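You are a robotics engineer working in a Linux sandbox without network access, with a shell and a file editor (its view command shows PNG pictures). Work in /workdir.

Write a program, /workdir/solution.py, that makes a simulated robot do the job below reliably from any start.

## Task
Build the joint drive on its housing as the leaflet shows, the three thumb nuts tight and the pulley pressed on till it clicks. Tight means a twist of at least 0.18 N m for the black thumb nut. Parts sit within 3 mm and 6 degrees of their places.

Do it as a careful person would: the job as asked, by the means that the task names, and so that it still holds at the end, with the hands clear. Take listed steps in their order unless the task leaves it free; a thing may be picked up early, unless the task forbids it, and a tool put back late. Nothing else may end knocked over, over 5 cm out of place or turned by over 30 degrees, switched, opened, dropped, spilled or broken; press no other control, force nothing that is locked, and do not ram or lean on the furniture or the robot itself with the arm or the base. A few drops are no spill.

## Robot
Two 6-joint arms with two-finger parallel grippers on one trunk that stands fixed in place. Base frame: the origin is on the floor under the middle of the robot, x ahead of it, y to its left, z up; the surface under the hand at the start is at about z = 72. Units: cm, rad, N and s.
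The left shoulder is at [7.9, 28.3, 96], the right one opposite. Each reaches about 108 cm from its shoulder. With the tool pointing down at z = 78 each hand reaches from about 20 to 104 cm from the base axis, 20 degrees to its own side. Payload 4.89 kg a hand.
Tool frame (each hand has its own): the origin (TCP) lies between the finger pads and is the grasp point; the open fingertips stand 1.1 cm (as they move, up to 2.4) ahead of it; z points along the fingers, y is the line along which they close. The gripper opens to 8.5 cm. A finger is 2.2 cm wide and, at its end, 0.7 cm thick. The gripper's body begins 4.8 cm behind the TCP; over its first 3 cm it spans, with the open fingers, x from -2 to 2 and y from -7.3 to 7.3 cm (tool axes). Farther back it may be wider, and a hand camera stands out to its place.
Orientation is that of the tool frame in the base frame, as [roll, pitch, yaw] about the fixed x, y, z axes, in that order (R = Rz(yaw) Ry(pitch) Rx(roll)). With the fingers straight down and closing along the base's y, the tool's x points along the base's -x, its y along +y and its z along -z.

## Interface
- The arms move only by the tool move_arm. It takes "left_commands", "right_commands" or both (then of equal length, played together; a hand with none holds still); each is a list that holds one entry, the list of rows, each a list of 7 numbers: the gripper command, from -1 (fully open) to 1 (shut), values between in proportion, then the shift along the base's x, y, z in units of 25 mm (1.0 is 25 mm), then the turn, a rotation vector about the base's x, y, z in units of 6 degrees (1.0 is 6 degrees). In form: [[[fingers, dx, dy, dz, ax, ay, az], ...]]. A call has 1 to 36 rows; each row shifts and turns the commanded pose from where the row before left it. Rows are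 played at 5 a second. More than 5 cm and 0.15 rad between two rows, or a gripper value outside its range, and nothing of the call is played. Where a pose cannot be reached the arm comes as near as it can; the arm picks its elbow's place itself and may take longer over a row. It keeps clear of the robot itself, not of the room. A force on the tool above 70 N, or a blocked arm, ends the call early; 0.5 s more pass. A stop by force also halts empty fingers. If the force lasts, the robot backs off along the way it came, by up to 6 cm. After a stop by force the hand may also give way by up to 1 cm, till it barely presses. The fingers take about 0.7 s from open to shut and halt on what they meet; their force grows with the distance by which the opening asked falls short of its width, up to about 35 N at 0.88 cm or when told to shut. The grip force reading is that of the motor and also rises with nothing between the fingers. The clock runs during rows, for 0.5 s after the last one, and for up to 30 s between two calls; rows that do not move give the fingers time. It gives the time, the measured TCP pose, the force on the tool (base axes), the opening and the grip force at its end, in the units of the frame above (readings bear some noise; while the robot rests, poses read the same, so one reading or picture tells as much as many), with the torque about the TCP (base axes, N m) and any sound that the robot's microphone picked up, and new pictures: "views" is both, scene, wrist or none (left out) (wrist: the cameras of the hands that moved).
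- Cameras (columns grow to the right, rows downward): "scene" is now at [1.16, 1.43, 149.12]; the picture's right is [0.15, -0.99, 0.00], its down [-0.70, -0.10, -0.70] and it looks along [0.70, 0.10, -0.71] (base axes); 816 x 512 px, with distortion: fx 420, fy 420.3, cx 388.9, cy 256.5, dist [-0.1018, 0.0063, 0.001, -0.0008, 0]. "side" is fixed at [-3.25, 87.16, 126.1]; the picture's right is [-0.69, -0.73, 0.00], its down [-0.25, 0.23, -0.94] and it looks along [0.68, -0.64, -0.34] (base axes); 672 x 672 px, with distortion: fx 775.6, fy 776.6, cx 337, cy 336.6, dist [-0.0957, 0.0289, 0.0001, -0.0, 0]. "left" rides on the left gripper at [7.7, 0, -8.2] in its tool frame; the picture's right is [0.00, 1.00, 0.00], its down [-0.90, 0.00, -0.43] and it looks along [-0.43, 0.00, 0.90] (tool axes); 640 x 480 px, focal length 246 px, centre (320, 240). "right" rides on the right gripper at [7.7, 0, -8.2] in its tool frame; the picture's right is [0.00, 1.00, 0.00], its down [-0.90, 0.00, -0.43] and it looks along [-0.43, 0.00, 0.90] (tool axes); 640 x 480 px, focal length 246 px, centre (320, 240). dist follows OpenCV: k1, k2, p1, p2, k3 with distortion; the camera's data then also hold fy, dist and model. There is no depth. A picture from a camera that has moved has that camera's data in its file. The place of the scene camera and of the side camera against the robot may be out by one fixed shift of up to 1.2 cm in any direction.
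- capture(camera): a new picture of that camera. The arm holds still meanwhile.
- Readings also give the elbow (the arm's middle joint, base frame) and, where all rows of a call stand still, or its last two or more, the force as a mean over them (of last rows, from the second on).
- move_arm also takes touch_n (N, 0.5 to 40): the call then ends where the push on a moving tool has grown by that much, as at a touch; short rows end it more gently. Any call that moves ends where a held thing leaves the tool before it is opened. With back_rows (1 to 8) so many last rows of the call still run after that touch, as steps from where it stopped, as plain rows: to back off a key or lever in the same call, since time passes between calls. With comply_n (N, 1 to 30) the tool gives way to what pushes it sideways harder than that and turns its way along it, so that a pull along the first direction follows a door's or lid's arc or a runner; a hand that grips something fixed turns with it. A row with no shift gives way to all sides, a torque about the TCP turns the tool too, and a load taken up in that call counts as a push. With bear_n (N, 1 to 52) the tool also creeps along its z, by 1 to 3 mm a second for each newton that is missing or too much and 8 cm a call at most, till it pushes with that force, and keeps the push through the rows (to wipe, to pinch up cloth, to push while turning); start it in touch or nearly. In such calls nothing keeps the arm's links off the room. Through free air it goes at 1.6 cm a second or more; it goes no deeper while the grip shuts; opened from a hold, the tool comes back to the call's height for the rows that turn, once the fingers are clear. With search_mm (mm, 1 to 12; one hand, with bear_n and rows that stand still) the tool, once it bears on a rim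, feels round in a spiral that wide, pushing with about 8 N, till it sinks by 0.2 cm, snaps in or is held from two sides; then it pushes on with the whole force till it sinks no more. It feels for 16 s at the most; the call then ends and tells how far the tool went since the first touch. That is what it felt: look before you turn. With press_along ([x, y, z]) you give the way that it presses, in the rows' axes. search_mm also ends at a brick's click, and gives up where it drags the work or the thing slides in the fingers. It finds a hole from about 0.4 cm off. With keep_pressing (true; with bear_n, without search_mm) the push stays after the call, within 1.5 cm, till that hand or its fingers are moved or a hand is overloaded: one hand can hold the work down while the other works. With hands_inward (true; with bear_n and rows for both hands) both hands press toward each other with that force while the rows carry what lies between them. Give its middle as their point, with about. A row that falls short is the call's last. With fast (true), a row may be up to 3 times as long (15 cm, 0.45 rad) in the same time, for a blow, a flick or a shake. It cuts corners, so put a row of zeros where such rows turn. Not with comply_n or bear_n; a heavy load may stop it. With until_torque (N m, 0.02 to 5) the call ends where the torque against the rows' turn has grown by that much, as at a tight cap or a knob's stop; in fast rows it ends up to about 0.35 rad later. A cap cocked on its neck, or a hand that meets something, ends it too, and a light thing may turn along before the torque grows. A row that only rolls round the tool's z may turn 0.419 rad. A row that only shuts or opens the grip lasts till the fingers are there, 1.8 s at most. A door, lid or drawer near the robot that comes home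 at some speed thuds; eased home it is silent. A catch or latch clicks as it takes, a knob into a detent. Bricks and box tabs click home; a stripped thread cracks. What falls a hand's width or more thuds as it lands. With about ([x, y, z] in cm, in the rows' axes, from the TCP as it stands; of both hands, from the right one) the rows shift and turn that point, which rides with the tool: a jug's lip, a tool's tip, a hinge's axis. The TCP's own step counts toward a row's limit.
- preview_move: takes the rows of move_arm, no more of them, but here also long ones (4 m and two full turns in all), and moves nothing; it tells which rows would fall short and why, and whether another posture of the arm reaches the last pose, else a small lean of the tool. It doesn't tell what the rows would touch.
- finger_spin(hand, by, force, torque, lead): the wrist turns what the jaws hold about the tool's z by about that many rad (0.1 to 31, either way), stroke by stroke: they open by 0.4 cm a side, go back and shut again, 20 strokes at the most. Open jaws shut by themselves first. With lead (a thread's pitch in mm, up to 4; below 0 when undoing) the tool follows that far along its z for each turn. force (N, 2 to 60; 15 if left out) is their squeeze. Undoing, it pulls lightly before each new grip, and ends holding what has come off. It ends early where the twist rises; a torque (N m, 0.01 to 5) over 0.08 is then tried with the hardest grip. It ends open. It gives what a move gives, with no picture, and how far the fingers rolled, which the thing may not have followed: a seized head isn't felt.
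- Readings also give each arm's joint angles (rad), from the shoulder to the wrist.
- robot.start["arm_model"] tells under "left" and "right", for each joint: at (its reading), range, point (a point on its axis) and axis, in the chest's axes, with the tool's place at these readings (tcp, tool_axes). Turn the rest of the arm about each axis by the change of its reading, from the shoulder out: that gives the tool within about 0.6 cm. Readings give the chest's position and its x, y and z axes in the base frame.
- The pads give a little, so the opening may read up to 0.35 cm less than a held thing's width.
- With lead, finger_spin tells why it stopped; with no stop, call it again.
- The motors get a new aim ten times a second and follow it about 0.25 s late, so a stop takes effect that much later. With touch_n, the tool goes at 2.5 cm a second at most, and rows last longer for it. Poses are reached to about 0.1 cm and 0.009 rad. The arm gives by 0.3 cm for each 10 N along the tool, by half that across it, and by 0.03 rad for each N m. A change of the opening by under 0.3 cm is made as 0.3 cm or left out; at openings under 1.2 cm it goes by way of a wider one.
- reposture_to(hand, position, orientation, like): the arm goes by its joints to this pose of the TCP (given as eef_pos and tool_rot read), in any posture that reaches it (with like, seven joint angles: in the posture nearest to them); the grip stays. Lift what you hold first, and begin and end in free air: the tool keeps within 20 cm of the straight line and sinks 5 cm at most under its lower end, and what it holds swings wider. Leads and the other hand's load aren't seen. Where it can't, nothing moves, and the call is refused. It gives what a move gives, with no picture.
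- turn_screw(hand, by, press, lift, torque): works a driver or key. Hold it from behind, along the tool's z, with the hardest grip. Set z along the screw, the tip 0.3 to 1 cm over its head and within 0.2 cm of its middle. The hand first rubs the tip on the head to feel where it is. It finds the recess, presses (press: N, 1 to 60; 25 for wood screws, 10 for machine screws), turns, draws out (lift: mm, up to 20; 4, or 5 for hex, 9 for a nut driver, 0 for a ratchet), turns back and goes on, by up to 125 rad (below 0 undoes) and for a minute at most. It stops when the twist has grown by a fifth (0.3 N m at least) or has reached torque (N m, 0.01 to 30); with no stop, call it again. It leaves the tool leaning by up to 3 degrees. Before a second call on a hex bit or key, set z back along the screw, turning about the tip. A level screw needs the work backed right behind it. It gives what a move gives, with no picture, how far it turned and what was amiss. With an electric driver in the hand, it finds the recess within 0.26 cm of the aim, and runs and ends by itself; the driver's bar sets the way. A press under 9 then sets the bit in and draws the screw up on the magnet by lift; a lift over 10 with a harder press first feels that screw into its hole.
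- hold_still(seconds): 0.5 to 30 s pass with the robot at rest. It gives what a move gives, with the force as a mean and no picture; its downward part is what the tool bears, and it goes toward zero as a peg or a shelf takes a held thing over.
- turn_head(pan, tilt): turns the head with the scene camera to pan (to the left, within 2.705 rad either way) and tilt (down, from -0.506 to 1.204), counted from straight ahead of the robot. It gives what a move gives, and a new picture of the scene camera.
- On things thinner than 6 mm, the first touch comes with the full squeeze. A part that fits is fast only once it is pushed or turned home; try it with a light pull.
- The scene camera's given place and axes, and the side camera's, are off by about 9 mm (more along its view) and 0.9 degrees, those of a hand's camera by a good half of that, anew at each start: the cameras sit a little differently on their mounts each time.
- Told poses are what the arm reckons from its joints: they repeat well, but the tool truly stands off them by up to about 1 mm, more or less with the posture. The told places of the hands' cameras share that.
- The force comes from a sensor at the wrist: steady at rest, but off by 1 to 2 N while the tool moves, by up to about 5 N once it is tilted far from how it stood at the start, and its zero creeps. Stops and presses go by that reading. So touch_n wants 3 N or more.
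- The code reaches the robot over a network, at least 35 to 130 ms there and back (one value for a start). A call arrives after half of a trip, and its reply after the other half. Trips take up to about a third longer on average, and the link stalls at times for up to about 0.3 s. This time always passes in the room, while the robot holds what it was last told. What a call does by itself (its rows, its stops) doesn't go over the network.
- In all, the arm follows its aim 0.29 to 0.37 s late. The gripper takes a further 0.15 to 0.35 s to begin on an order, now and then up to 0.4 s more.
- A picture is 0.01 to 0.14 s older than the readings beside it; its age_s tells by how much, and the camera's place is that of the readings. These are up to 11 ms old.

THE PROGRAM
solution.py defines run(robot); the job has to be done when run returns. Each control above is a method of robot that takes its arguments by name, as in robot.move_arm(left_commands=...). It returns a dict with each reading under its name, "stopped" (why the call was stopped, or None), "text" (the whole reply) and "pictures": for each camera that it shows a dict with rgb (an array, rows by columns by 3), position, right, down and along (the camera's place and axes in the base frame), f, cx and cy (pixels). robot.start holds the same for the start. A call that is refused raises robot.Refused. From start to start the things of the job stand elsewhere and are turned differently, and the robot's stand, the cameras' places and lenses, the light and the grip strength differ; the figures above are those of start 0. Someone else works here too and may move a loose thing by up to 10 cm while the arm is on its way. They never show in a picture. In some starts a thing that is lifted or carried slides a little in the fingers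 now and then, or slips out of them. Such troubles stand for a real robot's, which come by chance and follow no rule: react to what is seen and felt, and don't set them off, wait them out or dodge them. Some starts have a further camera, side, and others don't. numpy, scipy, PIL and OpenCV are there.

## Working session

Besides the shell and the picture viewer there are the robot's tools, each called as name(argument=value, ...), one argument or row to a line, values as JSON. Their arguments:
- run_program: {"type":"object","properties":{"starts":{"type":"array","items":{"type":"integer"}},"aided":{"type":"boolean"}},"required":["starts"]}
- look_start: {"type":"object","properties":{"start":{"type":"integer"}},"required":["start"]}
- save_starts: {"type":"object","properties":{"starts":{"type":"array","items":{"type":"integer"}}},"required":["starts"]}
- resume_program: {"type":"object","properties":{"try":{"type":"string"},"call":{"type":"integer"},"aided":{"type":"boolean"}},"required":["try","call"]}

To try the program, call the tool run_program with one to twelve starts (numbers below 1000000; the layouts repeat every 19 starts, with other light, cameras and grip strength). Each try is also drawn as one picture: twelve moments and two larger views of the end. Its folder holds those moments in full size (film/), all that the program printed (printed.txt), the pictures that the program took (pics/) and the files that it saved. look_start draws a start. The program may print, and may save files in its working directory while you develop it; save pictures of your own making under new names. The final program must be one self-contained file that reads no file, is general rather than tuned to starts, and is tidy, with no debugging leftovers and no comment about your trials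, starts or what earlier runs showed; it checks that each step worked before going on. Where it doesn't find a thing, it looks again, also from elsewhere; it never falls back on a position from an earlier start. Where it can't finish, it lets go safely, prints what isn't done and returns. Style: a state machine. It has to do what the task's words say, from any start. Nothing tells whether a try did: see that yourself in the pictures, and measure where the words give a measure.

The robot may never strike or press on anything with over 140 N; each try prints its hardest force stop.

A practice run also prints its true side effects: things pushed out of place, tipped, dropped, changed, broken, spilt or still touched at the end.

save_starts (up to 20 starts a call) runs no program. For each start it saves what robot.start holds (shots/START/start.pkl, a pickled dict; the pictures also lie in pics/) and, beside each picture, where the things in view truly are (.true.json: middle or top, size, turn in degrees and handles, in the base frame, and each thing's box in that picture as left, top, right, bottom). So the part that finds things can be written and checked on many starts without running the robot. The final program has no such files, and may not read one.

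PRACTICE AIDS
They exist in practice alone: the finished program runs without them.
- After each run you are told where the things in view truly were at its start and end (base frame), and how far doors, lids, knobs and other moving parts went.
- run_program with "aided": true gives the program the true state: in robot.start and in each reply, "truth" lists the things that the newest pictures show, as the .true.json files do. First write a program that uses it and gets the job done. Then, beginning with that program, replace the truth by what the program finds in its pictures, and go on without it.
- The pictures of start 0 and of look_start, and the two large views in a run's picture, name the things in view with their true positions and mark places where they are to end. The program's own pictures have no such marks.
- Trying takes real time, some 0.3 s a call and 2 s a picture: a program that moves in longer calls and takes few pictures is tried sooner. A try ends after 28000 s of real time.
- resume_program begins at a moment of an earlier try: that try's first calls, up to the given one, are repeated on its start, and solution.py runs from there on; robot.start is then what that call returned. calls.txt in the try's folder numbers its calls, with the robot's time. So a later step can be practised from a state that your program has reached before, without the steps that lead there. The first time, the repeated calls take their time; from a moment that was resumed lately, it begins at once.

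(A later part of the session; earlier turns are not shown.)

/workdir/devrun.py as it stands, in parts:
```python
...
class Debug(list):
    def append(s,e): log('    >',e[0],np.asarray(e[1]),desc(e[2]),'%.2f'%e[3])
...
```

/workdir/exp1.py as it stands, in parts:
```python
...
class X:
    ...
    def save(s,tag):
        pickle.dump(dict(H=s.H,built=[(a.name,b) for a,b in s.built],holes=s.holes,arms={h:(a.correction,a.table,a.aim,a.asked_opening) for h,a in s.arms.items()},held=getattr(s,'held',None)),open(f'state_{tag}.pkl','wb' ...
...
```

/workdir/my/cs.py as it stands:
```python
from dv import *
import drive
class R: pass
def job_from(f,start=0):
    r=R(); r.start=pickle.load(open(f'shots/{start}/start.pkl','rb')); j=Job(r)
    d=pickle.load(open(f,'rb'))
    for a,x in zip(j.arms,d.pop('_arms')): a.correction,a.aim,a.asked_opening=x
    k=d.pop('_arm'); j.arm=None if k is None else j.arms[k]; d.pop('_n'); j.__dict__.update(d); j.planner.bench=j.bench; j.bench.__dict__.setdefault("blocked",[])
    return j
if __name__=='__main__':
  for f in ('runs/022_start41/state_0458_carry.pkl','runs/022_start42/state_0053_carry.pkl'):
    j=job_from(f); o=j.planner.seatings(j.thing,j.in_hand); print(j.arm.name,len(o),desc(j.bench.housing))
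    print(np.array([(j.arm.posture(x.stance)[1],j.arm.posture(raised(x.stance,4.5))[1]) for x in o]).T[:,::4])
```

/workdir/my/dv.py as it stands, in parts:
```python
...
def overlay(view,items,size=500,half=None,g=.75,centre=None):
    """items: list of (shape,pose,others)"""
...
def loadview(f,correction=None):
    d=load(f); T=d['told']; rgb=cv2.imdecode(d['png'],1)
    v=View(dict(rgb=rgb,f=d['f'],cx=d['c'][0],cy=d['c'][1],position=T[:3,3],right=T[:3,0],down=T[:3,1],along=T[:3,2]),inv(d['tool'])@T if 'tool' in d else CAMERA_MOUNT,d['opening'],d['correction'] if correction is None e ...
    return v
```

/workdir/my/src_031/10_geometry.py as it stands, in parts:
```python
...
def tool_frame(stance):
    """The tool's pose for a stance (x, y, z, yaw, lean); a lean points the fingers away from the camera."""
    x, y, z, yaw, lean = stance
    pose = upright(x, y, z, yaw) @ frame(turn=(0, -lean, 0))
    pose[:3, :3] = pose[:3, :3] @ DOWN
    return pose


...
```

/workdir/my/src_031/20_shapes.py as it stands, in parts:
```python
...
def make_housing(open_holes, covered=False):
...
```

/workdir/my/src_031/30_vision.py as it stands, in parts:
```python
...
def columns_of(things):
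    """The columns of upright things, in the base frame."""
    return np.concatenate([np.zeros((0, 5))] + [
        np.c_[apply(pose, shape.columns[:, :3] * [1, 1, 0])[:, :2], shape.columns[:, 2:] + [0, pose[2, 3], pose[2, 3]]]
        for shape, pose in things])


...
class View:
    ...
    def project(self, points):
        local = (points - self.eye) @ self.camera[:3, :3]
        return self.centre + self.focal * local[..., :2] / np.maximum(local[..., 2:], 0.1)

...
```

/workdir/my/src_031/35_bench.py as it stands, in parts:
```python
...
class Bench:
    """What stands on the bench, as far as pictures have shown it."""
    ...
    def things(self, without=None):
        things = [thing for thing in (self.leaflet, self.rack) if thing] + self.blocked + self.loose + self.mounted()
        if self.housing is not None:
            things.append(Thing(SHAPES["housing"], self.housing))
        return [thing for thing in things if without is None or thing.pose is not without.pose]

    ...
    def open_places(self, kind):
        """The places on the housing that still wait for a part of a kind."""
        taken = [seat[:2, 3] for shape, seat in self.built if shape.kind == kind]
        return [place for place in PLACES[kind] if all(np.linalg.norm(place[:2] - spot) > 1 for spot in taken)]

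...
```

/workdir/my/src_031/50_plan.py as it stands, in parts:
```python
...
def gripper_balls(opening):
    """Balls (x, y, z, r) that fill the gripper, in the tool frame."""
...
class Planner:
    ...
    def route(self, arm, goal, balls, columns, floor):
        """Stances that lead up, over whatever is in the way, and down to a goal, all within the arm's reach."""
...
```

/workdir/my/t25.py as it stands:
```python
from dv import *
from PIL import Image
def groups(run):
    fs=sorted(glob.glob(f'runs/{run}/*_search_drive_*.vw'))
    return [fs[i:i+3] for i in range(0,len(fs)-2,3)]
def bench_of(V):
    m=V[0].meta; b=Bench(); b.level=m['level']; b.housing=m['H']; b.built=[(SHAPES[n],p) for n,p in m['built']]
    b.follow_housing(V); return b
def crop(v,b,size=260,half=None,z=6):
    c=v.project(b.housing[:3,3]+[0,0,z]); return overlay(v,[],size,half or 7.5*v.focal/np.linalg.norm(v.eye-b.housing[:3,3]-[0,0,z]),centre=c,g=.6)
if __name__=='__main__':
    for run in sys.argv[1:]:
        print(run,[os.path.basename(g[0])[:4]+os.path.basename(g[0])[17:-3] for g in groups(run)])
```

```bash
cd /workdir; for s in 1 2 6 7 9 10; do echo "=== $s"; grep -E "DROP|TRUTH|PRINT|> fallen" runs/031_start$s/log.txt | grep -vE "PRINT (cam|bearing|pin|disc|flange|cover) mounted$" | cut -c1-150; done
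```

```text
=== 1
DROP cam [0. 0. 0. 0. 0.]
    > fallen cam [0.41] 0.31 -0.01 6.43 y4.8 0.50
TRUTH cam [77.8, -1.9, 78.9] rel [ 0.5 -0.   6.8] tilt 30 z [77.8, 79.9] -> pick
DROP bearing [-0.61  2.    0.   -0.09  0.  ]
    > fallen bearing [0.36] 0.99 2.00 6.02 y-1.2 0.63
TRUTH bearing [76.9, 0.2, 78.5] rel [1.1 2.2 6.4] tilt 21 z [77.3, 79.8] -> pick
DROP bearing [-2.07 -0.89  0.   -0.29  0.  ]
    > fallen bearing [0.36] -1.82 0.59 6.01 y0.8 0.65
TRUTH bearing [75.4, -2.9, 78.5] rel [-2.   0.7  6.4] tilt 21 z [77.5, 79.5] -> pick
PRINT setback: the pin slipped out of the fingers
DROP disc [0. 0. 0. 0. 0.]
    > fallen disc [0.] 0.28 0.02 5.66 y0.4 0.37
PRINT disc mounted: it fell into its seat
TRUTH disc [77.6, -2.0, 78.6] rel [0.2 0.  6.6] tilt 0 z [77.5, 79.7] -> choose
=== 2
DROP cam [ 0.3   0.65  0.   -0.18  0.  ]
    > fallen cam [0.34] 1.68 -0.18 6.01 y93.2 0.21
TRUTH cam [75.3, -9.0, 78.5] rel [ 1.5 -0.1  6.5] tilt 90 z [77.4, 79.6] -> pick
PRINT setback: the cam met something before it stood
PRINT setback: the cam isn't where it was
    > fallen cam [0.] -0.87 -1.02 8.82 y6.2 -0.12
    > fallen cam [0.] -1.14 0.32 9.74 y11.0 -0.12
=== 6
PRINT setback: not found: pin
DROP pin [-0.75 -1.79  0.    0.27  0.  ]
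    > fallen pin [0.] -2.21 0.37 5.50 y0.0 0.35
TRUTH pin [76.5, -8.3, 78.7] rel [-2.3  0.4  6.6] tilt 0 z [77.5, 79.9] -> pick
DROP pin [0. 0. 0. 0. 0.]
    > fallen pin [0.] -0.18 4.55 5.50 y-0.0 -0.15
DROP pin [ 1.64  1.26  0.   -0.09  0.  ]
    > fallen pin [0.] -1.31 -2.05 5.50 y0.0 0.39
TRUTH pin [74.6, -10.1, 78.7] rel [-1.3 -2.1  6.7] tilt 0 z [77.5, 79.9] -> pick
=== 7
DROP pin [-0.3   1.14  0.   -0.18  0.  ]
    > fallen lying pin [0.] 1.82 2.33 5.51 y119.5 0.14
TRUTH pin [78.3, 2.7, 78.0] rel [1.7 2.1 6. ] tilt 90 z [77.3, 78.7] -> pick
PRINT setback: the fingers met something at the lying pin
PRINT setback: not found: pin
    > fallen lying pin [0.] 1.79 2.37 5.51 y119.6 0.25
TRUTH pin [78.3, 2.7, 78.0] rel [1.7 2.1 6. ] tilt 90 z [77.3, 78.7] -> pick
PRINT setback: the lying pin isn't between the fingers
    > fallen lying pin [0.] 1.47 2.32 5.51 y120.0 0.14
PRINT setback: the pin on the drive can't be taken
TRUTH pin [78.3, 3.0, 78.0] rel [1.4 2.1 6. ] tilt 90 z [77.3, 78.7] -> choose
DROP pin [0. 0. 0. 0. 0.]
    > fallen lying pin [0.] 1.47 2.26 5.50 y123.5 0.15
PRINT setback: the pin on the drive can't be taken
TRUTH pin [78.3, 3.0, 78.0] rel [1.4 2.1 6. ] tilt 90 z [77.3, 78.7] -> choose
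TRUTH pin [71.4, 5.2, 72.5] rel [-1.5 -4.6  0.5] tilt 90 z [72.0, 73.1] -> choose
DROP pin [0.83 0.16 0.   0.38 0.  ]
    > fallen lying pin [0.] -2.57 -3.44 5.50 y23.9 0.34
TRUTH pin [78.3, 3.0, 78.0] rel [1.4 2.1 6. ] tilt 90 z [77.3, 78.7] -> pick
TRUTH pin [72.2, 6.5, 78.0] rel [-2.7 -3.6  6. ] tilt 90 z [77.3, 78.7] -> pick
TRUTH pin [71.4, 5.2, 72.5] rel [-1.5 -4.5  0.5] tilt 90 z [72.0, 73.1] -> pick
PRINT setback: no pin was found that can be taken
PRINT setback: not found: pin
    > fallen lying pin [0.] 1.48 2.26 5.50 y124.4 0.13
PRINT setback: the pin on the drive can't be taken
TRUTH pin [78.3, 3.0, 78.0] rel [1.4 2.1 6. ] tilt 90 z [77.3, 78.7] -> choose
TRUTH pin [71.4, 5.2, 72.5] rel [-1.5 -4.6  0.5] tilt 90 z [72.0, 73.1] -> choose
    > fallen lying pin [0.] 1.45 2.32 5.50 y122.6 0.16
PRINT setback: the pin on the drive can't be taken
TRUTH pin [78.3, 3.0, 78.0] rel [1.5 2.2 6. ] tilt 90 z [77.3, 78.7] -> choose
TRUTH pin [71.4, 5.2, 72.5] rel [-1.4 -4.5  0.5] tilt 90 z [72.0, 73.1] -> choose
PRINT setback: no pin was found that can be taken
    > fallen lying pin [0.] 1.46 2.28 5.51 y122.0 0.09
PRINT setback: the pin on the drive can't be taken
TRUTH pin [78.3, 3.0, 78.0] rel [1.4 2.1 6. ] tilt 90 z [77.3, 78.7] -> choose
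TRUTH pin [71.4, 5.2, 72.5] rel [-1.5 -4.6  0.5] tilt 90 z [72.0, 73.1] -> choose
PRINT setback: no pin was found that can be taken
    > fallen lying pin [0.] 1.46 2.33 5.51 y122.3 0.23
PRINT setback: the pin on the drive can't be taken
TRUTH pin [78.3, 3.0, 78.0] rel [1.5 2.2 6. ] tilt 90 z [77.3, 78.7] -> choose
TRUTH pin [71.4, 5.2, 72.5] rel [-1.4 -4.5  0.5] tilt 90 z [72.0, 73.1] -> choose
PRINT setback: no pin was found that can be taken
PRINT not done: mounting pin, pin, disc, flange, cover, nut, nut, nut, pulley; tightening 3 nuts
=== 9
PRINT setback: the pin slipped out of the fingers
DROP pin [ 0.37 -1.6   0.   -0.    0.  ]
    > fallen pin [0.] -2.40 0.69 5.50 y0.0 0.38
TRUTH pin [73.7, 9.6, 78.7] rel [-2.5  0.7  6.7] tilt 0 z [77.5, 79.9] -> pick
DROP pin [1.15 0.94 0.   0.28 0.  ]
    > fallen pin [0.] -0.45 -2.49 5.50 y-0.0 0.46
TRUTH pin [73.5, 5.8, 78.7] rel [-0.5 -2.6  6.6] tilt 0 z [77.5, 79.9] -> pick
DROP pin [ 1.66  1.36  0.   -0.03  0.  ]
    > fallen lying pin [0.] -1.53 -4.56 5.50 y62.2 0.12
TRUTH pin [71.3, 4.9, 78.0] rel [-1.8 -4.6  6. ] tilt 90 z [77.3, 78.7] -> pick
PRINT setback: the pin slipped out of the fingers
=== 10
DROP pin [0. 0. 0. 0. 0.]
    > fallen pin [0.] 2.58 -3.19 5.50 y0.0 -0.13
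DROP pin [0. 0. 0. 0. 0.]
    > fallen pin [0.] -0.87 -3.86 4.69 y-0.0 0.25
PRINT pin mounted: it fell into its seat
DROP pin [ 2.74 -0.6   0.    0.37  0.  ]
    > fallen lying pin [0.] -3.74 0.69 5.50 y37.2 0.12
TRUTH pin [61.6, -8.0, 78.0] rel [-3.9  0.7  6. ] tilt 90 z [77.3, 78.7] -> pick
DROP disc [0.25 0.73 0.   0.12 0.  ]
    > fallen disc [0.12] 0.77 0.41 6.86 y4.9 0.34
TRUTH disc [65.7, -6.1, 79.9] rel [0.7 0.3 7.8] tilt 8 z [78.2, 81.6] -> pick
PRINT setback: the disc isn't between the fingers
PRINT setback: not found: disc
    > fallen disc [0.15] 0.27 -1.34 6.97 y56.6 0.36
TRUTH disc [66.1, -7.7, 80.0] rel [ 0.2 -1.3  7.9] tilt 10 z [78.1, 82.0] -> pick
PRINT setback: the disc isn't between the fingers
    > fallen disc [0.] 0.29 0.08 5.56 y55.6 0.40
PRINT disc mounted: it fell into its seat
TRUTH disc [65.4, -6.1, 78.6] rel [0.3 0.1 6.6] tilt 0 z [77.5, 79.7] -> choose
```

```bash
cd /workdir && for s in 13 14 15 16 17 18; do echo "=== $s"; grep -E "DROP|TRUTH|PRINT|> fallen" runs/031_start$s/log.txt | grep -vE "PRINT (cam|bearing|pin|disc|flange|cover) mounted$" | cut -c1-150; done
```

```text
=== 13
DROP disc [-0.48  0.21  0.    0.13  0.  ]
    > fallen disc [0.] 0.29 -0.05 5.59 y2.7 0.44
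PRINT disc mounted: it fell into its seat
TRUTH disc [77.0, 7.3, 78.6] rel [ 0.3 -0.1  6.5] tilt 0 z [77.5, 79.7] -> choose
DROP flange [-1.55  0.67  0.    0.02  0.  ]
    > fallen flange [0.] -0.32 -1.65 7.79 y4.6 0.44
TRUTH flange [75.5, 8.1, 81.8] rel [-0.3 -1.6  9.7] tilt 0 z [79.7, 83.9] -> pick
DROP cover [0.24 0.38 0.   0.02 0.  ]
    > fallen cover [0.] -0.04 0.01 7.68 y23.0 -0.11
TRUTH cover [76.8, 6.3, 80.6] rel [ 1.3 -0.2  8.5] tilt 0 z [79.7, 81.5] -> choose
PRINT setback: not found: cover
PRINT setback: not found: cover
    > fallen cover [0.] -0.01 -0.01 7.77 y23.1 0.30
PRINT cover mounted: it fell into its seat
TRUTH cover [76.8, 6.3, 80.6] rel [ 1.3 -0.2  8.5] tilt 0 z [79.7, 81.5] -> choose
=== 14
PRINT setback: the pin has slid in the fingers
DROP disc [-1.53 -0.44  0.    0.14  0.  ]
    > fallen disc [0.15] -0.52 1.02 6.95 y4.8 0.37
TRUTH disc [77.5, 5.9, 80.0] rel [-0.5  0.9  7.8] tilt 9 z [78.3, 81.8] -> pick
PRINT setback: the disc isn't between the fingers
PRINT setback: not found: disc
    > fallen disc [0.1] -1.12 0.71 6.89 y45.9 0.38
TRUTH disc [77.3, 4.0, 79.9] rel [-1.   0.7  7.8] tilt 7 z [78.2, 81.7] -> pick
PRINT setback: the disc isn't between the fingers
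    > fallen disc [0.17] 1.04 0.80 6.99 y46.7 0.38
TRUTH disc [78.0, 5.8, 80.0] rel [0.9 0.7 7.9] tilt 10 z [78.1, 82.0] -> pick
DROP disc [0. 0. 0. 0. 0.]
    > fallen disc [0.] 0.26 -0.02 5.59 y2.3 0.42
PRINT disc mounted: it fell into its seat
TRUTH disc [78.4, 5.0, 78.6] rel [0.3 0.  6.5] tilt 0 z [77.5, 79.7] -> choose
DROP flange [0. 0. 0. 0. 0.]
    > fallen flange [0.] 0.02 -0.03 6.63 y60.0 0.43
PRINT flange mounted: it fell into its seat
TRUTH flange [78.3, 4.7, 80.6] rel [-0.   0.   8.4] tilt 0 z [78.5, 82.7] -> choose
DROP cover [ 0.23  1.12  0.   -0.13  0.  ]
    > fallen cover [0.] 0.62 -0.16 7.99 y114.2 -0.30
PRINT setback: the cover isn't where it was
PRINT setback: not found: cover
    > fallen cover [0.] 0.02 -0.02 4.92 y-0.1 0.04
PRINT setback: the cover on the drive can't be taken
PRINT setback: no cover was found that can be taken
PRINT setback: the cover slipped out of the fingers
PRINT setback: the cover isn't between the fingers
PRINT setback: the cover isn't between the fingers
PRINT setback: the cover isn't between the fingers
PRINT setback: the cover isn't between the fingers
PRINT not done: mounting cover, nut, nut, nut, pulley; tightening 3 nuts
=== 15
PRINT setback: the pin slipped out of the fingers
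DROP cover [0. 0. 0. 0. 0.]
    > fallen cover [0.] -0.04 -0.02 7.80 y0.4 0.36
PRINT cover mounted: it fell into its seat
TRUTH cover [72.8, -6.4, 80.6] rel [ 1.2 -0.7  8.7] tilt 0 z [79.8, 81.5] -> choose
DROP nut [ 1.37  2.6   0.   -0.02  0.  ]
    > fallen nut [0.] -0.30 -3.74 8.33 y21.6 -0.14
DROP nut [-0.15  2.5   0.    0.01  0.  ]
    > fallen nut [0.] -1.38 -4.13 8.35 y15.8 -0.16
DROP nut [0. 0. 0. 0. 0.]
    > fallen nut [0.] 5.02 -2.89 8.99 y11.1 0.07
TRUTH nut [73.7, -11.5, 81.9] rel [ 6.2 -2.1  9.9] tilt 0 z [80.9, 82.9] -> pick
PRINT setback: the fingers met something at the nut
PRINT setback: not found: nut
=== 16
PRINT setback: the flange has slid in the fingers
PRINT setback: the flange met something before it stood
DROP nut [-0.54  2.42  0.    0.23  0.  ]
    > fallen nut [0.] -2.85 -1.53 8.37 y-4.4 0.36
TRUTH nut [77.3, -1.7, 81.4] rel [-2.9 -1.5  9.3] tilt 0 z [80.4, 82.4] -> pick
PRINT setback: the nut slipped out of the fingers
DROP nut [-1.05  3.33  0.   -0.12  0.  ]
    > fallen nut [0.] 2.04 3.73 8.35 y0.3 -0.13
DROP nut [0.02 4.14 0.   0.01 0.  ]
    > fallen nut [0.] 1.04 -2.98 8.34 y4.8 -0.13
TRUTH nut [85.5, 2.1, 73.2] rel [ 3.8 -7.6  1.1] tilt 90 z [71.5, 74.9] -> choose
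DROP nut [-0.49  1.73  0.   -0.27  0.  ]
    > fallen nut [0.] -3.63 -1.66 8.35 y50.2 0.01
PRINT setback: the nut isn't between the fingers
DROP pulley [-0.14 -0.48  0.    0.    0.  ]
    > fallen pulley [0.] -0.09 0.14 9.04 y0.0 -0.11
TRUTH pulley [73.1, -0.9, 73.8] rel [-3.8  2.7  1.7] tilt 90 z [71.3, 76.3] -> choose
PRINT setback: not found: pulley
PRINT setback: not found: pulley
    > fallen pulley [0.] -0.15 0.13 9.07 y-0.0 -0.14
=== 17
PRINT setback: the bearing met something before it stood
DROP nut [-2.11  3.07  0.   -0.3   0.  ]
    > fallen nut [0.] -2.16 3.54 8.35 y12.1 -0.17
TRUTH nut [83.5, 1.3, 73.0] rel [ 7.4 -1.9  1. ] tilt 180 z [72.0, 74.0] -> choose
DROP nut [0. 0. 0. 0. 0.]
    > fallen nut [0.] -0.01 5.70 8.97 y-19.4 0.55
TRUTH nut [78.4, 10.6, 82.0] rel [ 0.   5.8 10. ] tilt 0 z [81.0, 83.0] -> pick
DROP nut [-1.69  1.06  0.   -0.    0.  ]
    > fallen nut [0.] -2.14 3.09 8.35 y17.9 -0.11
PRINT setback: not found: nut
PRINT setback: not found: nut
DROP pulley [-1.58  0.78  0.   -0.14  0.  ]
    > fallen pulley [0.42] -1.22 0.04 7.99 y0.4 -0.14
PRINT setback: not found: nut, pulley
PRINT setback: not found: nut, pulley
    > fallen pulley [0.] -0.39 -0.36 8.79 y0.0 -0.20
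=== 18
PRINT setback: the views of the housing don't agree
PRINT setback: not found: pin
PRINT setback: the flange has slid in the fingers
PRINT setback: the flange met something before it stood
DROP pulley [ 0.79 -1.71  0.   -0.03  0.  ]
    > fallen pulley [0.] 0.12 -0.18 9.11 y-0.0 -0.14
DROP pulley [-0.23 -0.1   0.   -0.03  0.  ]
    > fallen pulley [0.32] -0.42 -1.00 8.08 y-1.2 -0.13
PRINT setback: not found: pulley
PRINT setback: not found: pulley
    > fallen pulley [0.] 0.02 -0.12 8.92 y-0.0 -0.12
```

```bash
cd /workdir && for s in 16 17 18; do echo "=== $s"; grep -B14 -A12 "met something before it stood" runs/031_start$s/log.txt | cut -c1-200; done
```

```text
=== 16
  #225 t413.2 r n8 {'touch_n': 6} [74.11, -38.27, 75.92] yaw 16.0 F [0.6, -0.5, -0.3] T 0.03 w 4.25 
  #226 t414.7 r n1  [74.12, -38.27, 75.95] yaw 16.0 F [0.4, -0.1, -0.3] T 0.03 w 2.36 
    0227_pick_flange.vw tool-eef [-0.02 -0.02  0.01] aim-eef [-0.03  0.04  0.01]
    > held flange [0.06 0.   3.84] -0.09 -0.02 3.83 y-164.9 0.88
== carry (after call 227) real 428 at 19:37 flange
  #228 t418.5 r n15  [76.94, 1.49, 86.04] yaw 22.2 F [0.3, -0.7, -1.0] T 0.0 w 2.36 
== align (after call 228) real 431 at 19:37 flange
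    0229_align_flange.vw tool-eef [ 0.01  0.01 -0.02] aim-eef [-0.01 -0.02  0.03]
    > held flange [-0.09 -0.02  3.83] 0.10 -0.03 3.85 y-161.5 0.64
PRINT setback: the flange has slid in the fingers
== set_down (after call 229) real 432 at 19:37 flange
  #230 t421.3 r n10  [69.42, -19.49, 80.4] yaw 14.9 F [0.1, -0.3, -0.9] T 0.01 w 2.36 
  #231 t423.5 r n7 {'touch_n': 6} [69.42, -19.5, 77.13] yaw 14.9 F [-0.1, -0.6, 0.0] T 0.01 w 2.36 
  #232 t425.5 r n10 {'touch_n': 5} [69.44, -19.49, 76.39] yaw 14.9 F [0.4, -0.7, 0.5] T 0.0 w 2.36 stopped in row 7 (right hand): TOUCH
PRINT setback: the flange met something before it stood
== set_down (after call 232) real 439 at 19:38 flange
  #233 t427.8 r n8  [64.9, -4.52, 80.38] yaw 14.9 F [0.2, -0.5, -0.7] T 0.0 w 2.36 
  #234 t430.0 r n7 {'touch_n': 6} [64.94, -4.52, 77.1] yaw 14.9 F [0.2, -0.3, -0.6] T 0.01 w 2.36 
  #235 t432.0 r n9 {'touch_n': 5} [64.97, -4.49, 76.36] yaw 14.9 F [0.0, -0.4, 0.2] T 0.0 w 2.36 stopped in row 7 (right hand): TOUCH
  #236 t433.3 r n1  [64.97, -4.49, 76.37] yaw 14.9 F [-0.2, -0.4, -0.4] T 0.0 w 3.24 
  #237 t435.0 r n5  [64.85, -4.49, 80.61] yaw 14.9 F [0.6, -0.1, -0.8] T -0.01 w 3.24 
== survey (after call 237) real 448 at 19:38 flange
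  #238 t438.7 r n15  [63.03, -42.03, 100.11] yaw 0.3 F [-0.1, 0.1, -0.6] T 0.0 w 8.51 
    0239_survey_flange.vw tool-eef [0.01 0.   0.03] aim-eef [-0.02  0.02 -0.01]
  #240 t441.5 r n10  [63.03, -20.02, 100.11] yaw 0.3 F [0.0, -1.0, -0.6] T 0.0 w 8.51 
    0241_survey_flange.vw tool-eef [-0.01  0.02 -0.  ] aim-eef [-0.02  0.02 -0.01]
  #242 t444.1 r n9  [83.03, -20.05, 100.07] yaw -0.1 F [-0.4, -0.5, -0.3] T 0.0 w 8.51 
=== 17
  #66 t135.1 l n15  [42.94, 51.96, 100.01] yaw -0.0 F [0.2, -0.7, -0.4] T -0.02 w 8.51 
  #67 t140.7 r n24  [92.68, -1.59, 79.43] yaw 72.2 F [0.2, 0.9, 0.1] T 0.03 w 8.51 
    0068_look_bearing.vw tool-eef [-0.02  0.02 -0.  ] aim-eef [ 0.09 -0.    0.01]
    > top bearing [91.57 -5.4 ] 91.65 -5.52 72.06 y0.0 1.00
    > still flange [82.22 -6.69] 82.14 -6.72 72.06 y4.4 0.86
== pick (after call 68) real 140 at 19:33 bearing
  #69 t144.0 r n11  [91.46, -5.47, 76.62] yaw 15.0 F [-0.1, 0.2, -0.4] T 0.02 w 5.04 
  #70 t145.6 r n4 {'touch_n': 6} [91.51, -5.49, 74.66] yaw 15.1 F [0.1, 0.0, -0.3] T 0.0 w 5.04 
  #71 t147.6 r n1  [91.51, -5.48, 74.67] yaw 15.1 F [0.0, 0.1, 0.0] T 0.0 w 3.08 
    0072_pick_bearing.vw tool-eef [-0.01 -0.02  0.01] aim-eef [ 0.04 -0.04 -0.02]
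    > held bearing [0.2 0.  2.6] 0.20 -0.03 2.59 y-164.8 0.99
== set_down (after call 72) real 145 at 19:33 bearing
  #73 t150.2 r n9  [72.32, -10.52, 79.14] yaw 22.7 F [0.3, -0.1, -0.3] T 0.03 w 3.08 
  #74 t152.5 r n7 {'touch_n': 6} [72.41, -10.48, 76.45] yaw 22.7 F [0.4, 0.5, 0.1] T 0.01 w 3.08 stopped in row 7 (right hand): TOUCH
PRINT setback: the bearing met something before it stood
== set_down (after call 74) real 151 at 19:33 bearing
  #75 t154.5 r n6  [63.34, -15.05, 79.18] yaw 22.7 F [0.2, 0.8, -0.2] T 0.0 w 3.08 
  #76 t156.6 r n7 {'touch_n': 6} [63.37, -15.03, 75.88] yaw 22.7 F [-0.4, 0.5, 0.1] T -0.01 w 3.08 
  #77 t159.0 r n10 {'touch_n': 5} [63.39, -15.02, 74.83] yaw 22.7 F [0.5, 0.8, 1.1] T 0.0 w 3.08 stopped in row 9 (right hand): TOUCH
  #78 t160.8 r n1  [63.39, -15.02, 74.84] yaw 22.7 F [0.4, 0.8, 0.4] T -0.02 w 3.91 
  #79 t162.2 r n3  [63.28, -15.01, 77.17] yaw 22.7 F [0.0, 0.5, -0.5] T -0.02 w 3.91 
== survey (after call 79) real 160 at 19:33 bearing
  #80 t164.7 r n9  [64.93, -27.02, 95.07] yaw -0.0 F [0.1, 0.1, 0.0] T -0.01 w 8.51 
    0081_survey_bearing.vw tool-eef [ 0.01 -0.01  0.02] aim-eef [ 0.06  0.02 -0.01]
  #82 t167.6 r n10  [64.97, -5.03, 95.06] yaw 0.0 F [0.3, -0.4, -0.3] T 0.02 w 8.51 
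    0083_survey_bearing.vw tool-eef [-0.01 -0.    0.02] aim-eef [ 0.02  0.02 -0.  ]
  #84 t170.2 r n9  [84.95, -5.01, 95.02] yaw 0.0 F [-0.7, 0.4, 0.7] T 0.0 w 8.51 
=== 18
  #283 t508.0 r n8 {'touch_n': 6} [85.78, -21.4, 75.86] yaw -13.8 F [-0.7, -0.1, 0.4] T 0.04 w 4.23 
  #284 t510.1 r n1  [85.78, -21.4, 75.86] yaw -13.8 F [-0.7, 0.2, 0.8] T 0.04 w 2.35 
    0285_pick_flange.vw tool-eef [ 0.01 -0.02 -0.  ] aim-eef [-0.   -0.    0.04]
    > held flange [-0.02 -0.    3.8 ] -0.04 -0.02 3.80 y120.1 0.89
== carry (after call 285) real 503 at 19:40 flange
  #286 t513.1 r n11  [79.14, 4.92, 85.9] yaw 30.2 F [-0.5, -0.3, -0.3] T 0.02 w 2.35 
== align (after call 286) real 507 at 19:40 flange
    0287_align_flange.vw tool-eef [-0.01  0.01 -0.  ] aim-eef [0.01 0.02 0.01]
    > held flange [-0.04 -0.02  3.8 ] 0.18 -0.03 3.82 y118.0 0.28
PRINT setback: the flange has slid in the fingers
== set_down (after call 287) real 507 at 19:40 flange
  #288 t515.7 r n9  [69.55, -10.5, 80.33] yaw 7.9 F [-0.4, 0.1, 0.1] T 0.03 w 2.35 
  #289 t517.8 r n7 {'touch_n': 6} [69.45, -10.51, 77.03] yaw 7.4 F [-0.4, 0.2, 0.1] T 0.04 w 2.35 
  #290 t519.4 r n9 {'touch_n': 5} [69.5, -10.52, 76.48] yaw 7.4 F [-0.4, -0.2, 0.7] T 0.04 w 2.35 stopped in row 5 (right hand): TOUCH
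PRINT setback: the flange met something before it stood
== set_down (after call 290) real 512 at 19:40 flange
  #291 t521.5 r n7  [65.03, -22.5, 80.36] yaw 7.4 F [0.0, 0.5, -0.3] T 0.02 w 2.35 
  #292 t523.5 r n7 {'touch_n': 6} [65.05, -22.5, 77.04] yaw 7.4 F [-0.3, 0.0, 0.2] T 0.03 w 2.35 
  #293 t525.3 r n9 {'touch_n': 5} [65.07, -22.5, 76.49] yaw 7.4 F [-0.9, 0.1, 0.3] T 0.01 w 2.35 stopped in row 6 (right hand): TOUCH
  #294 t526.6 r n1  [65.07, -22.51, 76.49] yaw 7.4 F [-0.2, -0.1, 0.3] T 0.01 w 3.16 
  #295 t528.2 r n5  [64.96, -22.51, 80.66] yaw 7.4 F [-0.6, 0.0, 0.0] T 0.0 w 3.16 
== survey (after call 295) real 519 at 19:40 flange
  #296 t530.3 r n7  [65.03, -26.99, 95.09] yaw 0.0 F [-0.1, 0.6, -0.3] T 0.02 w 8.51 
    0297_survey_flange.vw tool-eef [0.   0.   0.02] aim-eef [-0.02 -0.01 -0.03]
  #298 t533.1 r n10  [65.05, -5.03, 95.07] yaw 0.0 F [-0.7, -0.4, -0.1] T 0.01 w 8.51 
    0299_survey_flange.vw tool-eef [ 0.01 -0.01  0.02] aim-eef [-0.04  0.02 -0.01]
  #300 t535.7 r n9  [85.06, -5.08, 95.06] yaw 0.0 F [-1.1, 0.1, 0.0] T 0.0 w 8.51 
```

```bash
cd /workdir && python3 my/t25.py 031_start15 031_start16 031_start14 031_start2 031_start7; grep -A22 "DROP nut \[0. 0." runs/031_start15/log.txt | cut -c1-170; sed -n '/DROP cover/,$p' runs/031_start14/log.txt | grep -vE "survey_|n(8|9|10|11|12|15) +\[" | cut -c1-170 | head -70
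```

```text
031_start15 ['0244_cover', '0260_nut', '0304_nut', '0337_nut']
031_start16 ['0293_nut', '0344_nut', '0388_nut', '0433_nut', '0472_pulley', '0529_pulley']
031_start14 ['0217_disc', '0262_disc', '0290_disc', '0314_disc', '0330_flange', '0347_cover', '0406_cover']
031_start2 ['0047_cam', '0101_cam', '0124_cam']
031_start7 ['0072_pin', '0115_lyingpin', '0144_lyingpin', '0159_pin', '0175_pin', '0289_lyingpin', '0312_lyingpin', '0335_lyingpin', '0358_lyingpin']
DROP nut [0. 0. 0. 0. 0.]
  #334 t645.4 r n1  [72.47, -10.77, 87.54] yaw 16.7 F [-0.2, -0.6, -0.2] T 0.0 w 3.92 
  #335 t646.9 r n4  [72.47, -10.76, 87.54] yaw 16.7 F [-0.1, -0.5, 0.0] T 0.0 w 3.92 
== search_drive (after call 335) real 628 at 19:42 nut
  #336 t651.3 r n15  [72.83, -5.1, 89.06] yaw -72.7 F [-0.3, -0.1, -0.3] T -0.01 w 8.51 
    0337_search_drive_nut.vw tool-eef [-0.02 -0.   -0.01] aim-eef [0.03 0.05 0.  ]
  #338 t655.2 r n15  [72.81, -5.1, 89.05] yaw 18.7 F [0.2, 0.0, 0.0] T -0.01 w 8.51 
    0339_search_drive_nut.vw tool-eef [ 0.05 -0.01 -0.01] aim-eef [0.05 0.05 0.01]
  #340 t659.0 r n15  [72.83, -5.1, 89.07] yaw 110.3 F [-0.5, 0.3, -0.7] T 0.0 w 8.51 
    0341_search_drive_nut.vw tool-eef [ 0.06 -0.01  0.  ] aim-eef [ 0.03  0.05 -0.01]
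    > housing 0 72.90 -5.09 71.99 y-64.6 0.40
    > housing 2 72.90 -5.09 71.99 y-64.6 0.40
    > housing 12 72.90 -5.09 71.98 y-64.6 0.40
    > fallen nut [0.] 5.02 -2.89 8.99 y11.1 0.07
TRUTH nut [73.7, -11.5, 81.9] rel [ 6.2 -2.1  9.9] tilt 0 z [80.9, 82.9] -> pick
== pick (after call 341) real 645 at 19:42 nut
  #342 t666.2 r n16  [72.43, -10.87, 86.55] yaw 14.5 F [0.0, 0.3, -0.1] T -0.01 w 4.19 
  #343 t667.9 r n5 {'touch_n': 6} [72.42, -10.93, 85.06] yaw 14.5 F [-0.3, -1.7, -0.2] T -0.02 w 4.19 stopped in row 5 (right hand): TOUCH
  #344 t669.1 r n2  [72.43, -10.86, 87.43] yaw 14.5 F [0.0, -0.2, -0.1] T -0.02 w 4.19 
PRINT setback: the fingers met something at the nut
== survey (after call 344) real 653 at 19:42 nut
  #345 t672.2 r n12  [61.0, -38.02, 95.13] yaw 0.2 F [0.0, 0.7, -0.6] T -0.01 w 8.48 
    0346_survey_nut.vw tool-eef [ 0.02 -0.01  0.  ] aim-eef [ 0.    0.02 -0.05]
DROP cover [ 0.23  1.12  0.   -0.13  0.  ]
  #344 t664.0 l n1  [78.48, 5.79, 86.77] yaw -29.8 F [0.1, -0.2, 0.5] T -0.01 w 5.28 
  #345 t665.5 l n4  [78.48, 5.79, 86.77] yaw -29.8 F [0.1, -0.2, 0.5] T 0.0 w 5.28 
== search_drive (after call 345) real 641 at 19:41 cover
  #346 t669.6 l n14  [78.28, 4.71, 89.13] yaw -109.4 F [-0.2, 0.6, 0.2] T -0.02 w 8.49 
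    0347_search_drive_cover.vw tool-eef [ 0.02  0.03 -0.02] aim-eef [ 0.02 -0.   -0.03]
    0349_search_drive_cover.vw tool-eef [-0.03 -0.   -0.01] aim-eef [ 0.03 -0.01 -0.01]
    0351_search_drive_cover.vw tool-eef [ 0.01 -0.02 -0.01] aim-eef [ 0.01 -0.   -0.03]
    > housing 0 78.29 4.70 72.06 y68.3 0.81
    > fallen cover [0.] 0.62 -0.16 7.99 y114.2 -0.30
== survey (after call 351) real 670 at 19:42 cover
  #352 t694.5 l n14  [60.98, 38.01, 95.07] yaw 0.0 F [0.2, -0.1, 0.5] T 0.0 w 8.49 
== recognise (after call 368) real 697 at 19:42 cover
    > housing 0 78.34 4.69 72.01 y68.3 0.69
    > cover [70.6 20.2] 70.26 20.17 73.17 y109.5 0.78
    > pulley [ 65.6 -38.2] 65.55 -38.15 72.09 y0.0 0.70
    > nut [ 66.4 -24.6] 66.39 -24.64 72.09 y40.6 0.83
    > nut [68.2 -5.6] 68.16 -5.50 72.09 y8.2 0.86
    > nut [ 79.2 -13. ] 79.21 -13.01 72.09 y6.1 0.88
== choose (after call 368) real 699 at 19:42 cover
== look (after call 368) real 699 at 19:42 cover
  #369 t724.6 r n19  [77.42, 17.37, 82.5] yaw -21.8 F [-1.0, 0.6, 0.2] T 0.01 w 8.52 
    0370_look_cover.vw tool-eef [-0.03  0.01  0.  ] aim-eef [-0.01 -0.06  0.04]
    > top cover [70.26 20.17] 70.27 20.18 72.14 y-143.8 0.37
PRINT setback: the cover isn't where it was
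== survey (after call 370) real 705 at 19:42 cover
  #371 t730.0 r n17  [65.0, -26.98, 95.16] yaw -0.3 F [0.6, -0.7, 0.1] T 0.02 w 8.52 
  #379 t742.5 r n17  [42.94, -52.03, 99.98] yaw 0.2 F [0.4, -0.1, 0.5] T 0.02 w 8.52 
  #380 t745.9 l n13  [64.93, 27.06, 95.04] yaw 0.1 F [-0.6, 0.3, 0.4] T -0.01 w 8.49 
== recognise (after call 387) real 730 at 19:43 cover
    > housing 0 78.34 4.71 72.05 y68.3 0.84
    > cover [70.4 20.4] 70.25 20.18 73.20 y109.5 0.69
    > cover [74. 17.] 76.24 18.96 72.09 y73.7 0.16
    > cover [71.4 25.2] 73.03 23.16 72.09 y52.7 0.13
    > cover [66.  18.2] 68.20 19.39 72.09 y105.3 0.17
    > pulley [ 65.4 -38.2] 65.52 -38.23 72.09 y0.0 0.84
    > nut [68.2 -5.6] 68.12 -5.54 72.09 y9.1 0.83
    > nut [ 79.2 -13. ] 79.15 -12.96 72.09 y6.0 0.86
    > nut [ 66.4 -24.8] 66.35 -24.73 72.09 y-4.6 0.82
PRINT setback: not found: cover
== survey (after call 387) real 732 at 19:43 cover
== recognise (after call 404) real 754 at 19:43 cover
    > housing 0 78.43 4.65 72.15 y67.9 0.62
    > cover [70.4 20.2] 70.26 20.15 73.19 y109.5 0.80
    > cover [74.  16.8] 72.08 18.72 72.09 y101.6 0.16
    > cover [66. 18.] 67.15 19.11 72.09 y47.5 0.12
    > cover [71.4 25. ] 72.95 24.25 72.09 y27.1 0.14
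    > pulley [ 65.6 -38.2] 65.57 -38.14 72.09 y0.0 0.67
    > nut [ 66.4 -24.6] 66.40 -24.66 72.09 y-4.4 0.83
    > nut [68.2 -5.6] 68.17 -5.52 72.09 y7.6 0.87
    > nut [ 79.2 -13. ] 79.22 -13.03 72.09 y6.8 0.90
== choose (after call 404) real 757 at 19:43 cover
== search_drive (after call 404) real 757 at 19:43 cover
  #405 t789.6 r n17  [78.32, 4.55, 89.08] yaw -67.9 F [-1.0, -0.1, 0.1] T 0.01 w 8.52 
    0406_search_drive_cover.vw tool-eef [-0.02 -0.03  0.  ] aim-eef [0.09 0.08 0.01]
    0408_search_drive_cover.vw tool-eef [0.01 0.   0.01] aim-eef [0.05 0.06 0.01]
    0410_search_drive_cover.vw tool-eef [-0.02  0.   -0.01] aim-eef [ 0.04  0.04 -0.02]
    > housing 0 78.32 4.69 72.14 y68.1 0.91
    > fallen cover [0.] 0.02 -0.02 4.92 y-0.1 0.04
PRINT setback: the cover on the drive can't be taken
== choose (after call 410) real 783 at 19:44 cover
PRINT setback: no cover was found that can be taken
== survey (after call 410) real 785 at 19:44 cover
  #411 t818.0 r n18  [65.93, -33.09, 98.13] yaw 0.2 F [0.2, -0.9, 0.1] T 0.02 w 8.52 
  #419 t830.6 r n17  [42.98, -52.03, 99.96] yaw -0.2 F [-0.4, -0.6, 1.2] T 0.01 w 8.52 
== recognise (after call 427) real 820 at 19:44 cover
    > housing 0 78.35 4.72 72.08 y68.0 0.89
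    > cover [70.4 20.4] 70.26 20.17 73.22 y109.4 0.73
    > pulley [ 65.4 -38.2] 65.55 -38.20 72.09 y0.0 0.76
    > nut [68.2 -5.6] 68.12 -5.51 72.09 y9.0 0.90
```

```bash
cd /workdir && cat > my/t31.py <<'E'
from t25 import *
ims=[]
for run,k in (('031_start15',3),('031_start16',3),('031_start2',0),('031_start7',0)):
    g=groups(run)[k]; V=[loadview(f) for f in g]; m=V[0].meta; b=Bench(); b.level=m['level']; b.housing=m['H']; b.built=[(SHAPES[n],p) for n,p in m['built']]
    shape=make_housing([],covered=not b.open_places('cover'))
    row=[]
    for v in V:
        c=v.project(b.housing[:3,3]+[0,0,7]); row.append(overlay(v,[(shape,b.housing,[])] if run=='031_start15' else [],330,8*v.focal/np.linalg.norm(v.eye-b.housing[:3,3]-[0,0,7]),centre=c,g=.6))
    ims.append(np.hstack(row))
Image.fromarray(np.vstack(ims).astype(np.uint8)).save('my/o_t31.png')
E
OMP_NUM_THREADS=1 python3 my/t31.py
```

```text
(no output)
```

View /workdir/my/o_t31.png

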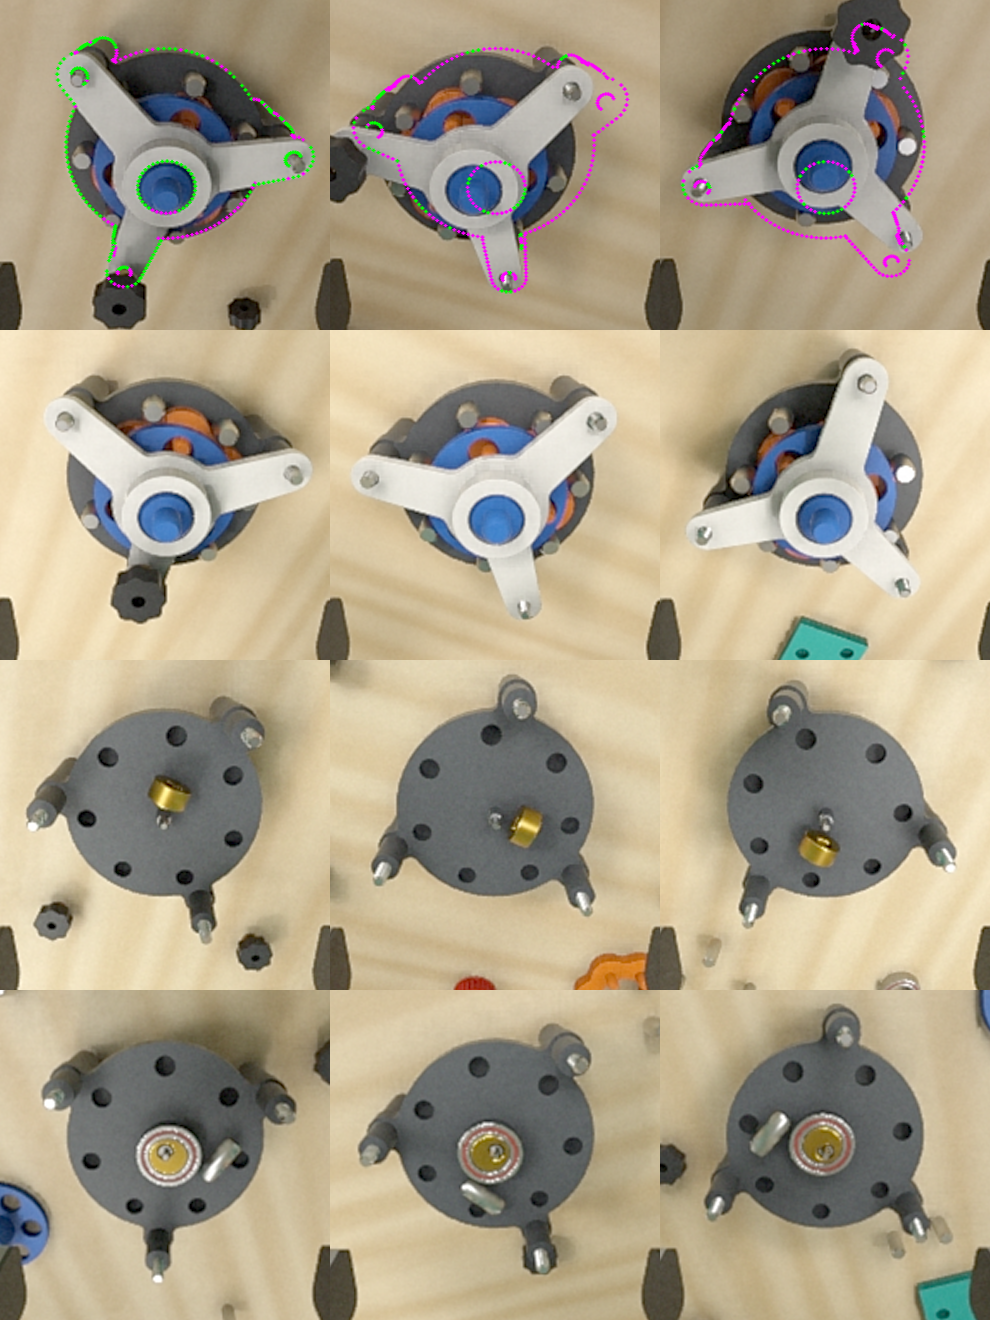

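```bash
cd /workdir && cat > my/t32.py <<'E'
from cs import *
j=job_from(sorted(glob.glob('runs/031_start15/state_033*'))[0],15); a=j.arm
a.aim=tool_frame([72.83,-5.1,89.06,math.radians(-72.7),0])
r=j.planner.route(a,np.array([72.83,-5.1,89.06,math.radians(18.7),0]),gripper_balls(8.5),columns_of(j.bench.things()),5.5)
print(np.array(r)[:,2]-j.bench.level)
E
python3 my/t32.py; for d in runs/02[2-9]_* runs/03*; do [ -f $d/log.txt ] || continue; awk -v d=$d '/^DROP/{drop=1} /PRINT.*slipped/{ if(!drop) print d, $0 }' $d/log.txt; done | cut -c6-100; ls -d runs/02[2-9]_* runs/03* | wc -l
```

```text
[16.997 16.997 14.197 11.397 11.071 11.071 11.071 11.071 11.071 11.397 14.197 16.997 16.997 16.997]
022_start40 PRINT setback: the pin slipped out of the fingers
025_start75 PRINT setback: the pin slipped out of the fingers
029_start12 PRINT setback: the disc slipped out of the fingers
029_start12 PRINT setback: the disc slipped out of the fingers
030_start14 PRINT setback: the housing slipped out of the fingers
030_start18 PRINT setback: the bearing slipped out of the fingers
030_start9 PRINT setback: the cam slipped out of the fingers
031_start15 PRINT setback: the pin slipped out of the fingers
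031_start9 PRINT setback: the pin slipped out of the fingers
87
```

```bash
cd /workdir && sed -n '/DROP pin \[-0.3 /,/can.t be taken/p' runs/031_start7/log.txt | grep -A7 "== pick" | cut -c1-170; for s in 1 9 15; do echo "== $s"; grep -B3 -A1 "slipped" runs/031_start$s/log.txt | cut -c1-220; done; grep -A6 "== pick.*disc" runs/031_start10/log.txt runs/031_start14/log.txt -h | grep -E "n1 |held|PRINT" | cut -c1-150
```

```text
== pick (after call 76) real 141 at 19:33 lying pin
  #77 t150.6 l n21  [78.44, 2.95, 81.83] yaw -54.9 F [-0.8, -0.5, 0.8] T 0.05 w 3.43 
  #78 t151.9 l n4 {'touch_n': 6} [78.39, 2.93, 81.2] yaw -54.9 F [-1.5, -0.8, 0.2] T 0.04 w 3.43 stopped in row 4 (left hand): TOUCH
  #79 t153.0 l n2  [78.4, 2.95, 82.98] yaw -54.9 F [-1.0, -0.6, 0.1] T 0.03 w 3.43 
PRINT setback: the fingers met something at the lying pin
== survey (after call 79) real 148 at 19:33 lying pin
  #80 t156.8 l n15  [61.03, 38.02, 95.05] yaw 0.0 F [-0.3, -0.6, -1.0] T -0.02 w 8.52 
    0081_survey_lyingpin.vw tool-eef [-0.01 -0.02  0.  ] aim-eef [-0.02 -0.02  0.  ]
--
== pick (after call 120) real 219 at 19:34 lying pin
  #121 t236.2 r n22  [79.48, 1.34, 81.79] yaw 125.1 F [1.2, -0.5, 0.2] T 0.06 w 3.4 
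  #122 t237.8 r n4 {'touch_n': 6} [79.52, 1.3, 80.05] yaw 125.1 F [0.9, -0.5, -0.7] T 0.06 w 3.4 
  #123 t239.3 r n1  [79.52, 1.27, 80.13] yaw 125.1 F [0.2, -0.9, 1.2] T 0.04 w 0.0 
  #124 t240.6 r n1  [79.52, 1.26, 80.16] yaw 125.1 F [1.9, -0.1, 2.8] T 0.04 w 1.28 
  #125 t241.9 r n3  [79.49, 1.29, 81.77] yaw 125.1 F [1.0, -0.7, -0.1] T 0.03 w 1.28 
PRINT setback: the lying pin isn't between the fingers
== survey (after call 125) real 230 at 19:35 lying pin
== 1
    > held pin [0.38 0.   3.81] 0.39 0.05 3.82 y-180.0 0.81
== carry (after call 220) real 403 at 19:37 pin
  #221 t419.5 l n12  [73.65, 8.34, 82.47] yaw -38.0 F [0.2, 0.3, -0.6] T 0.02 w 0.0 stopped in row 7 (left hand): the held thing left the tool; the commanded pose is now the measured one
PRINT setback: the pin slipped out of the fingers
== recover (after call 221) real 405 at 19:37 pin
== 9
    > held pin [-0.02  0.    3.76] 0.01 -0.01 3.76 y-149.9 1.00
== carry (after call 89) real 189 at 19:34 pin
  #90 t185.3 r n8  [69.87, 9.03, 85.86] yaw 29.7 F [0.1, -0.1, 0.4] T 0.0 w 0.0 stopped in row 5 (right hand): the held thing left the tool; the commanded pose is now the measured one
PRINT setback: the pin slipped out of the fingers
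== recover (after call 90) real 191 at 19:34 pin
--
    > held pin [0.08 0.   3.78] 0.12 -0.02 3.78 y165.0 0.90
== carry (after call 190) real 380 at 19:38 pin
  #191 t390.8 l n8  [70.04, 6.81, 85.99] yaw -20.1 F [0.5, 0.1, 0.2] T 0.0 w 0.0 stopped in row 6 (left hand): the held thing left the tool; the commanded pose is now the measured one
PRINT setback: the pin slipped out of the fingers
== recover (after call 191) real 382 at 19:38 pin
== 15
    > held pin [-0.01  0.    3.82] -0.05 -0.03 3.82 y-150.3 0.83
== carry (after call 93) real 174 at 19:34 pin
  #94 t181.4 r n8  [66.52, -1.1, 86.02] yaw 27.5 F [-0.3, 0.0, 0.0] T 0.0 w 0.0 stopped in row 5 (right hand): the held thing left the tool; the commanded pose is now the measured one
PRINT setback: the pin slipped out of the fingers
== recover (after call 94) real 176 at 19:34 pin
  #336 t649.8 r n1  [98.48, -31.64, 75.76] yaw -10.4 F [-0.2, 0.7, 2.5] T 0.03 w 5.4 
    > held disc [0.47 0.   3.69] 0.43 0.03 3.68 y119.5 0.93
  #347 t669.2 r n1  [66.52, -22.48, 75.63] yaw 7.3 F [-0.1, 0.4, 0.1] T 0.03 w 5.4 
    > held disc [ 0.02 -0.    3.59] -0.02 0.03 3.58 y119.7 0.97
  #361 t699.1 r n1  [65.34, -6.17, 82.6] yaw 35.6 F [-3.0, 2.7, 2.2] T 0.02 w 0.81 
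  #362 t700.8 r n1  [65.36, -6.14, 82.61] yaw 35.6 F [-1.2, 1.1, -0.6] T 0.02 w 1.67 
PRINT setback: the disc isn't between the fingers
  #406 t782.5 r n1  [65.86, -7.81, 82.81] yaw 27.0 F [1.5, -4.2, 2.4] T -0.02 w 0.76 
  #407 t784.1 r n1  [65.86, -7.81, 82.83] yaw 27.0 F [-0.9, 0.4, -0.5] T 0.01 w 1.59 
PRINT setback: the disc isn't between the fingers
  #199 t371.0 r n1  [97.79, -15.46, 75.84] yaw 24.1 F [-0.6, 0.2, -0.2] T 0.01 w 5.4 
    > held disc [0.92 0.   3.61] 0.88 0.01 3.62 y-179.8 0.88
  #210 t391.6 r n1  [69.48, -14.95, 75.67] yaw 22.5 F [0.2, 0.2, 1.5] T 0.02 w 5.4 
    > held disc [ 0.01 -0.    3.56] -0.09 0.02 3.56 y-179.9 0.95
  #224 t419.6 r n1  [77.87, 5.98, 82.69] yaw 12.0 F [-0.2, 2.3, 1.6] T 0.02 w 0.84 stopped in row 1 (right hand): the held thing left the tool; the co
  #225 t420.9 r n1  [77.89, 5.98, 82.68] yaw 12.0 F [0.3, -0.4, 1.9] T 0.01 w 1.59 
PRINT setback: the disc isn't between the fingers
  #269 t503.4 r n1  [77.63, 3.73, 82.6] yaw -6.1 F [0.9, -3.3, 2.0] T -0.03 w 0.84 stopped in row 1 (right hand): the held thing left the tool; the co
  #270 t504.7 r n1  [77.66, 3.84, 82.6] yaw -6.1 F [-0.4, -0.2, 0.6] T 0.0 w 1.68 
PRINT setback: the disc isn't between the fingers
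  #297 t559.7 l n1  [78.14, 5.34, 82.65] yaw -64.7 F [0.3, -0.2, 0.6] T -0.01 w 5.4 
    > held disc [0.08 0.   3.67] 0.07 -0.03 3.67 y-0.3 0.90
  #308 t579.5 l n1  [69.44, -15.0, 75.74] yaw -23.0 F [-0.1, -0.2, 0.4] T 0.0 w 5.4 
    > held disc [-0.05  0.    3.64] -0.07 -0.00 3.66 y-0.0 0.98
```

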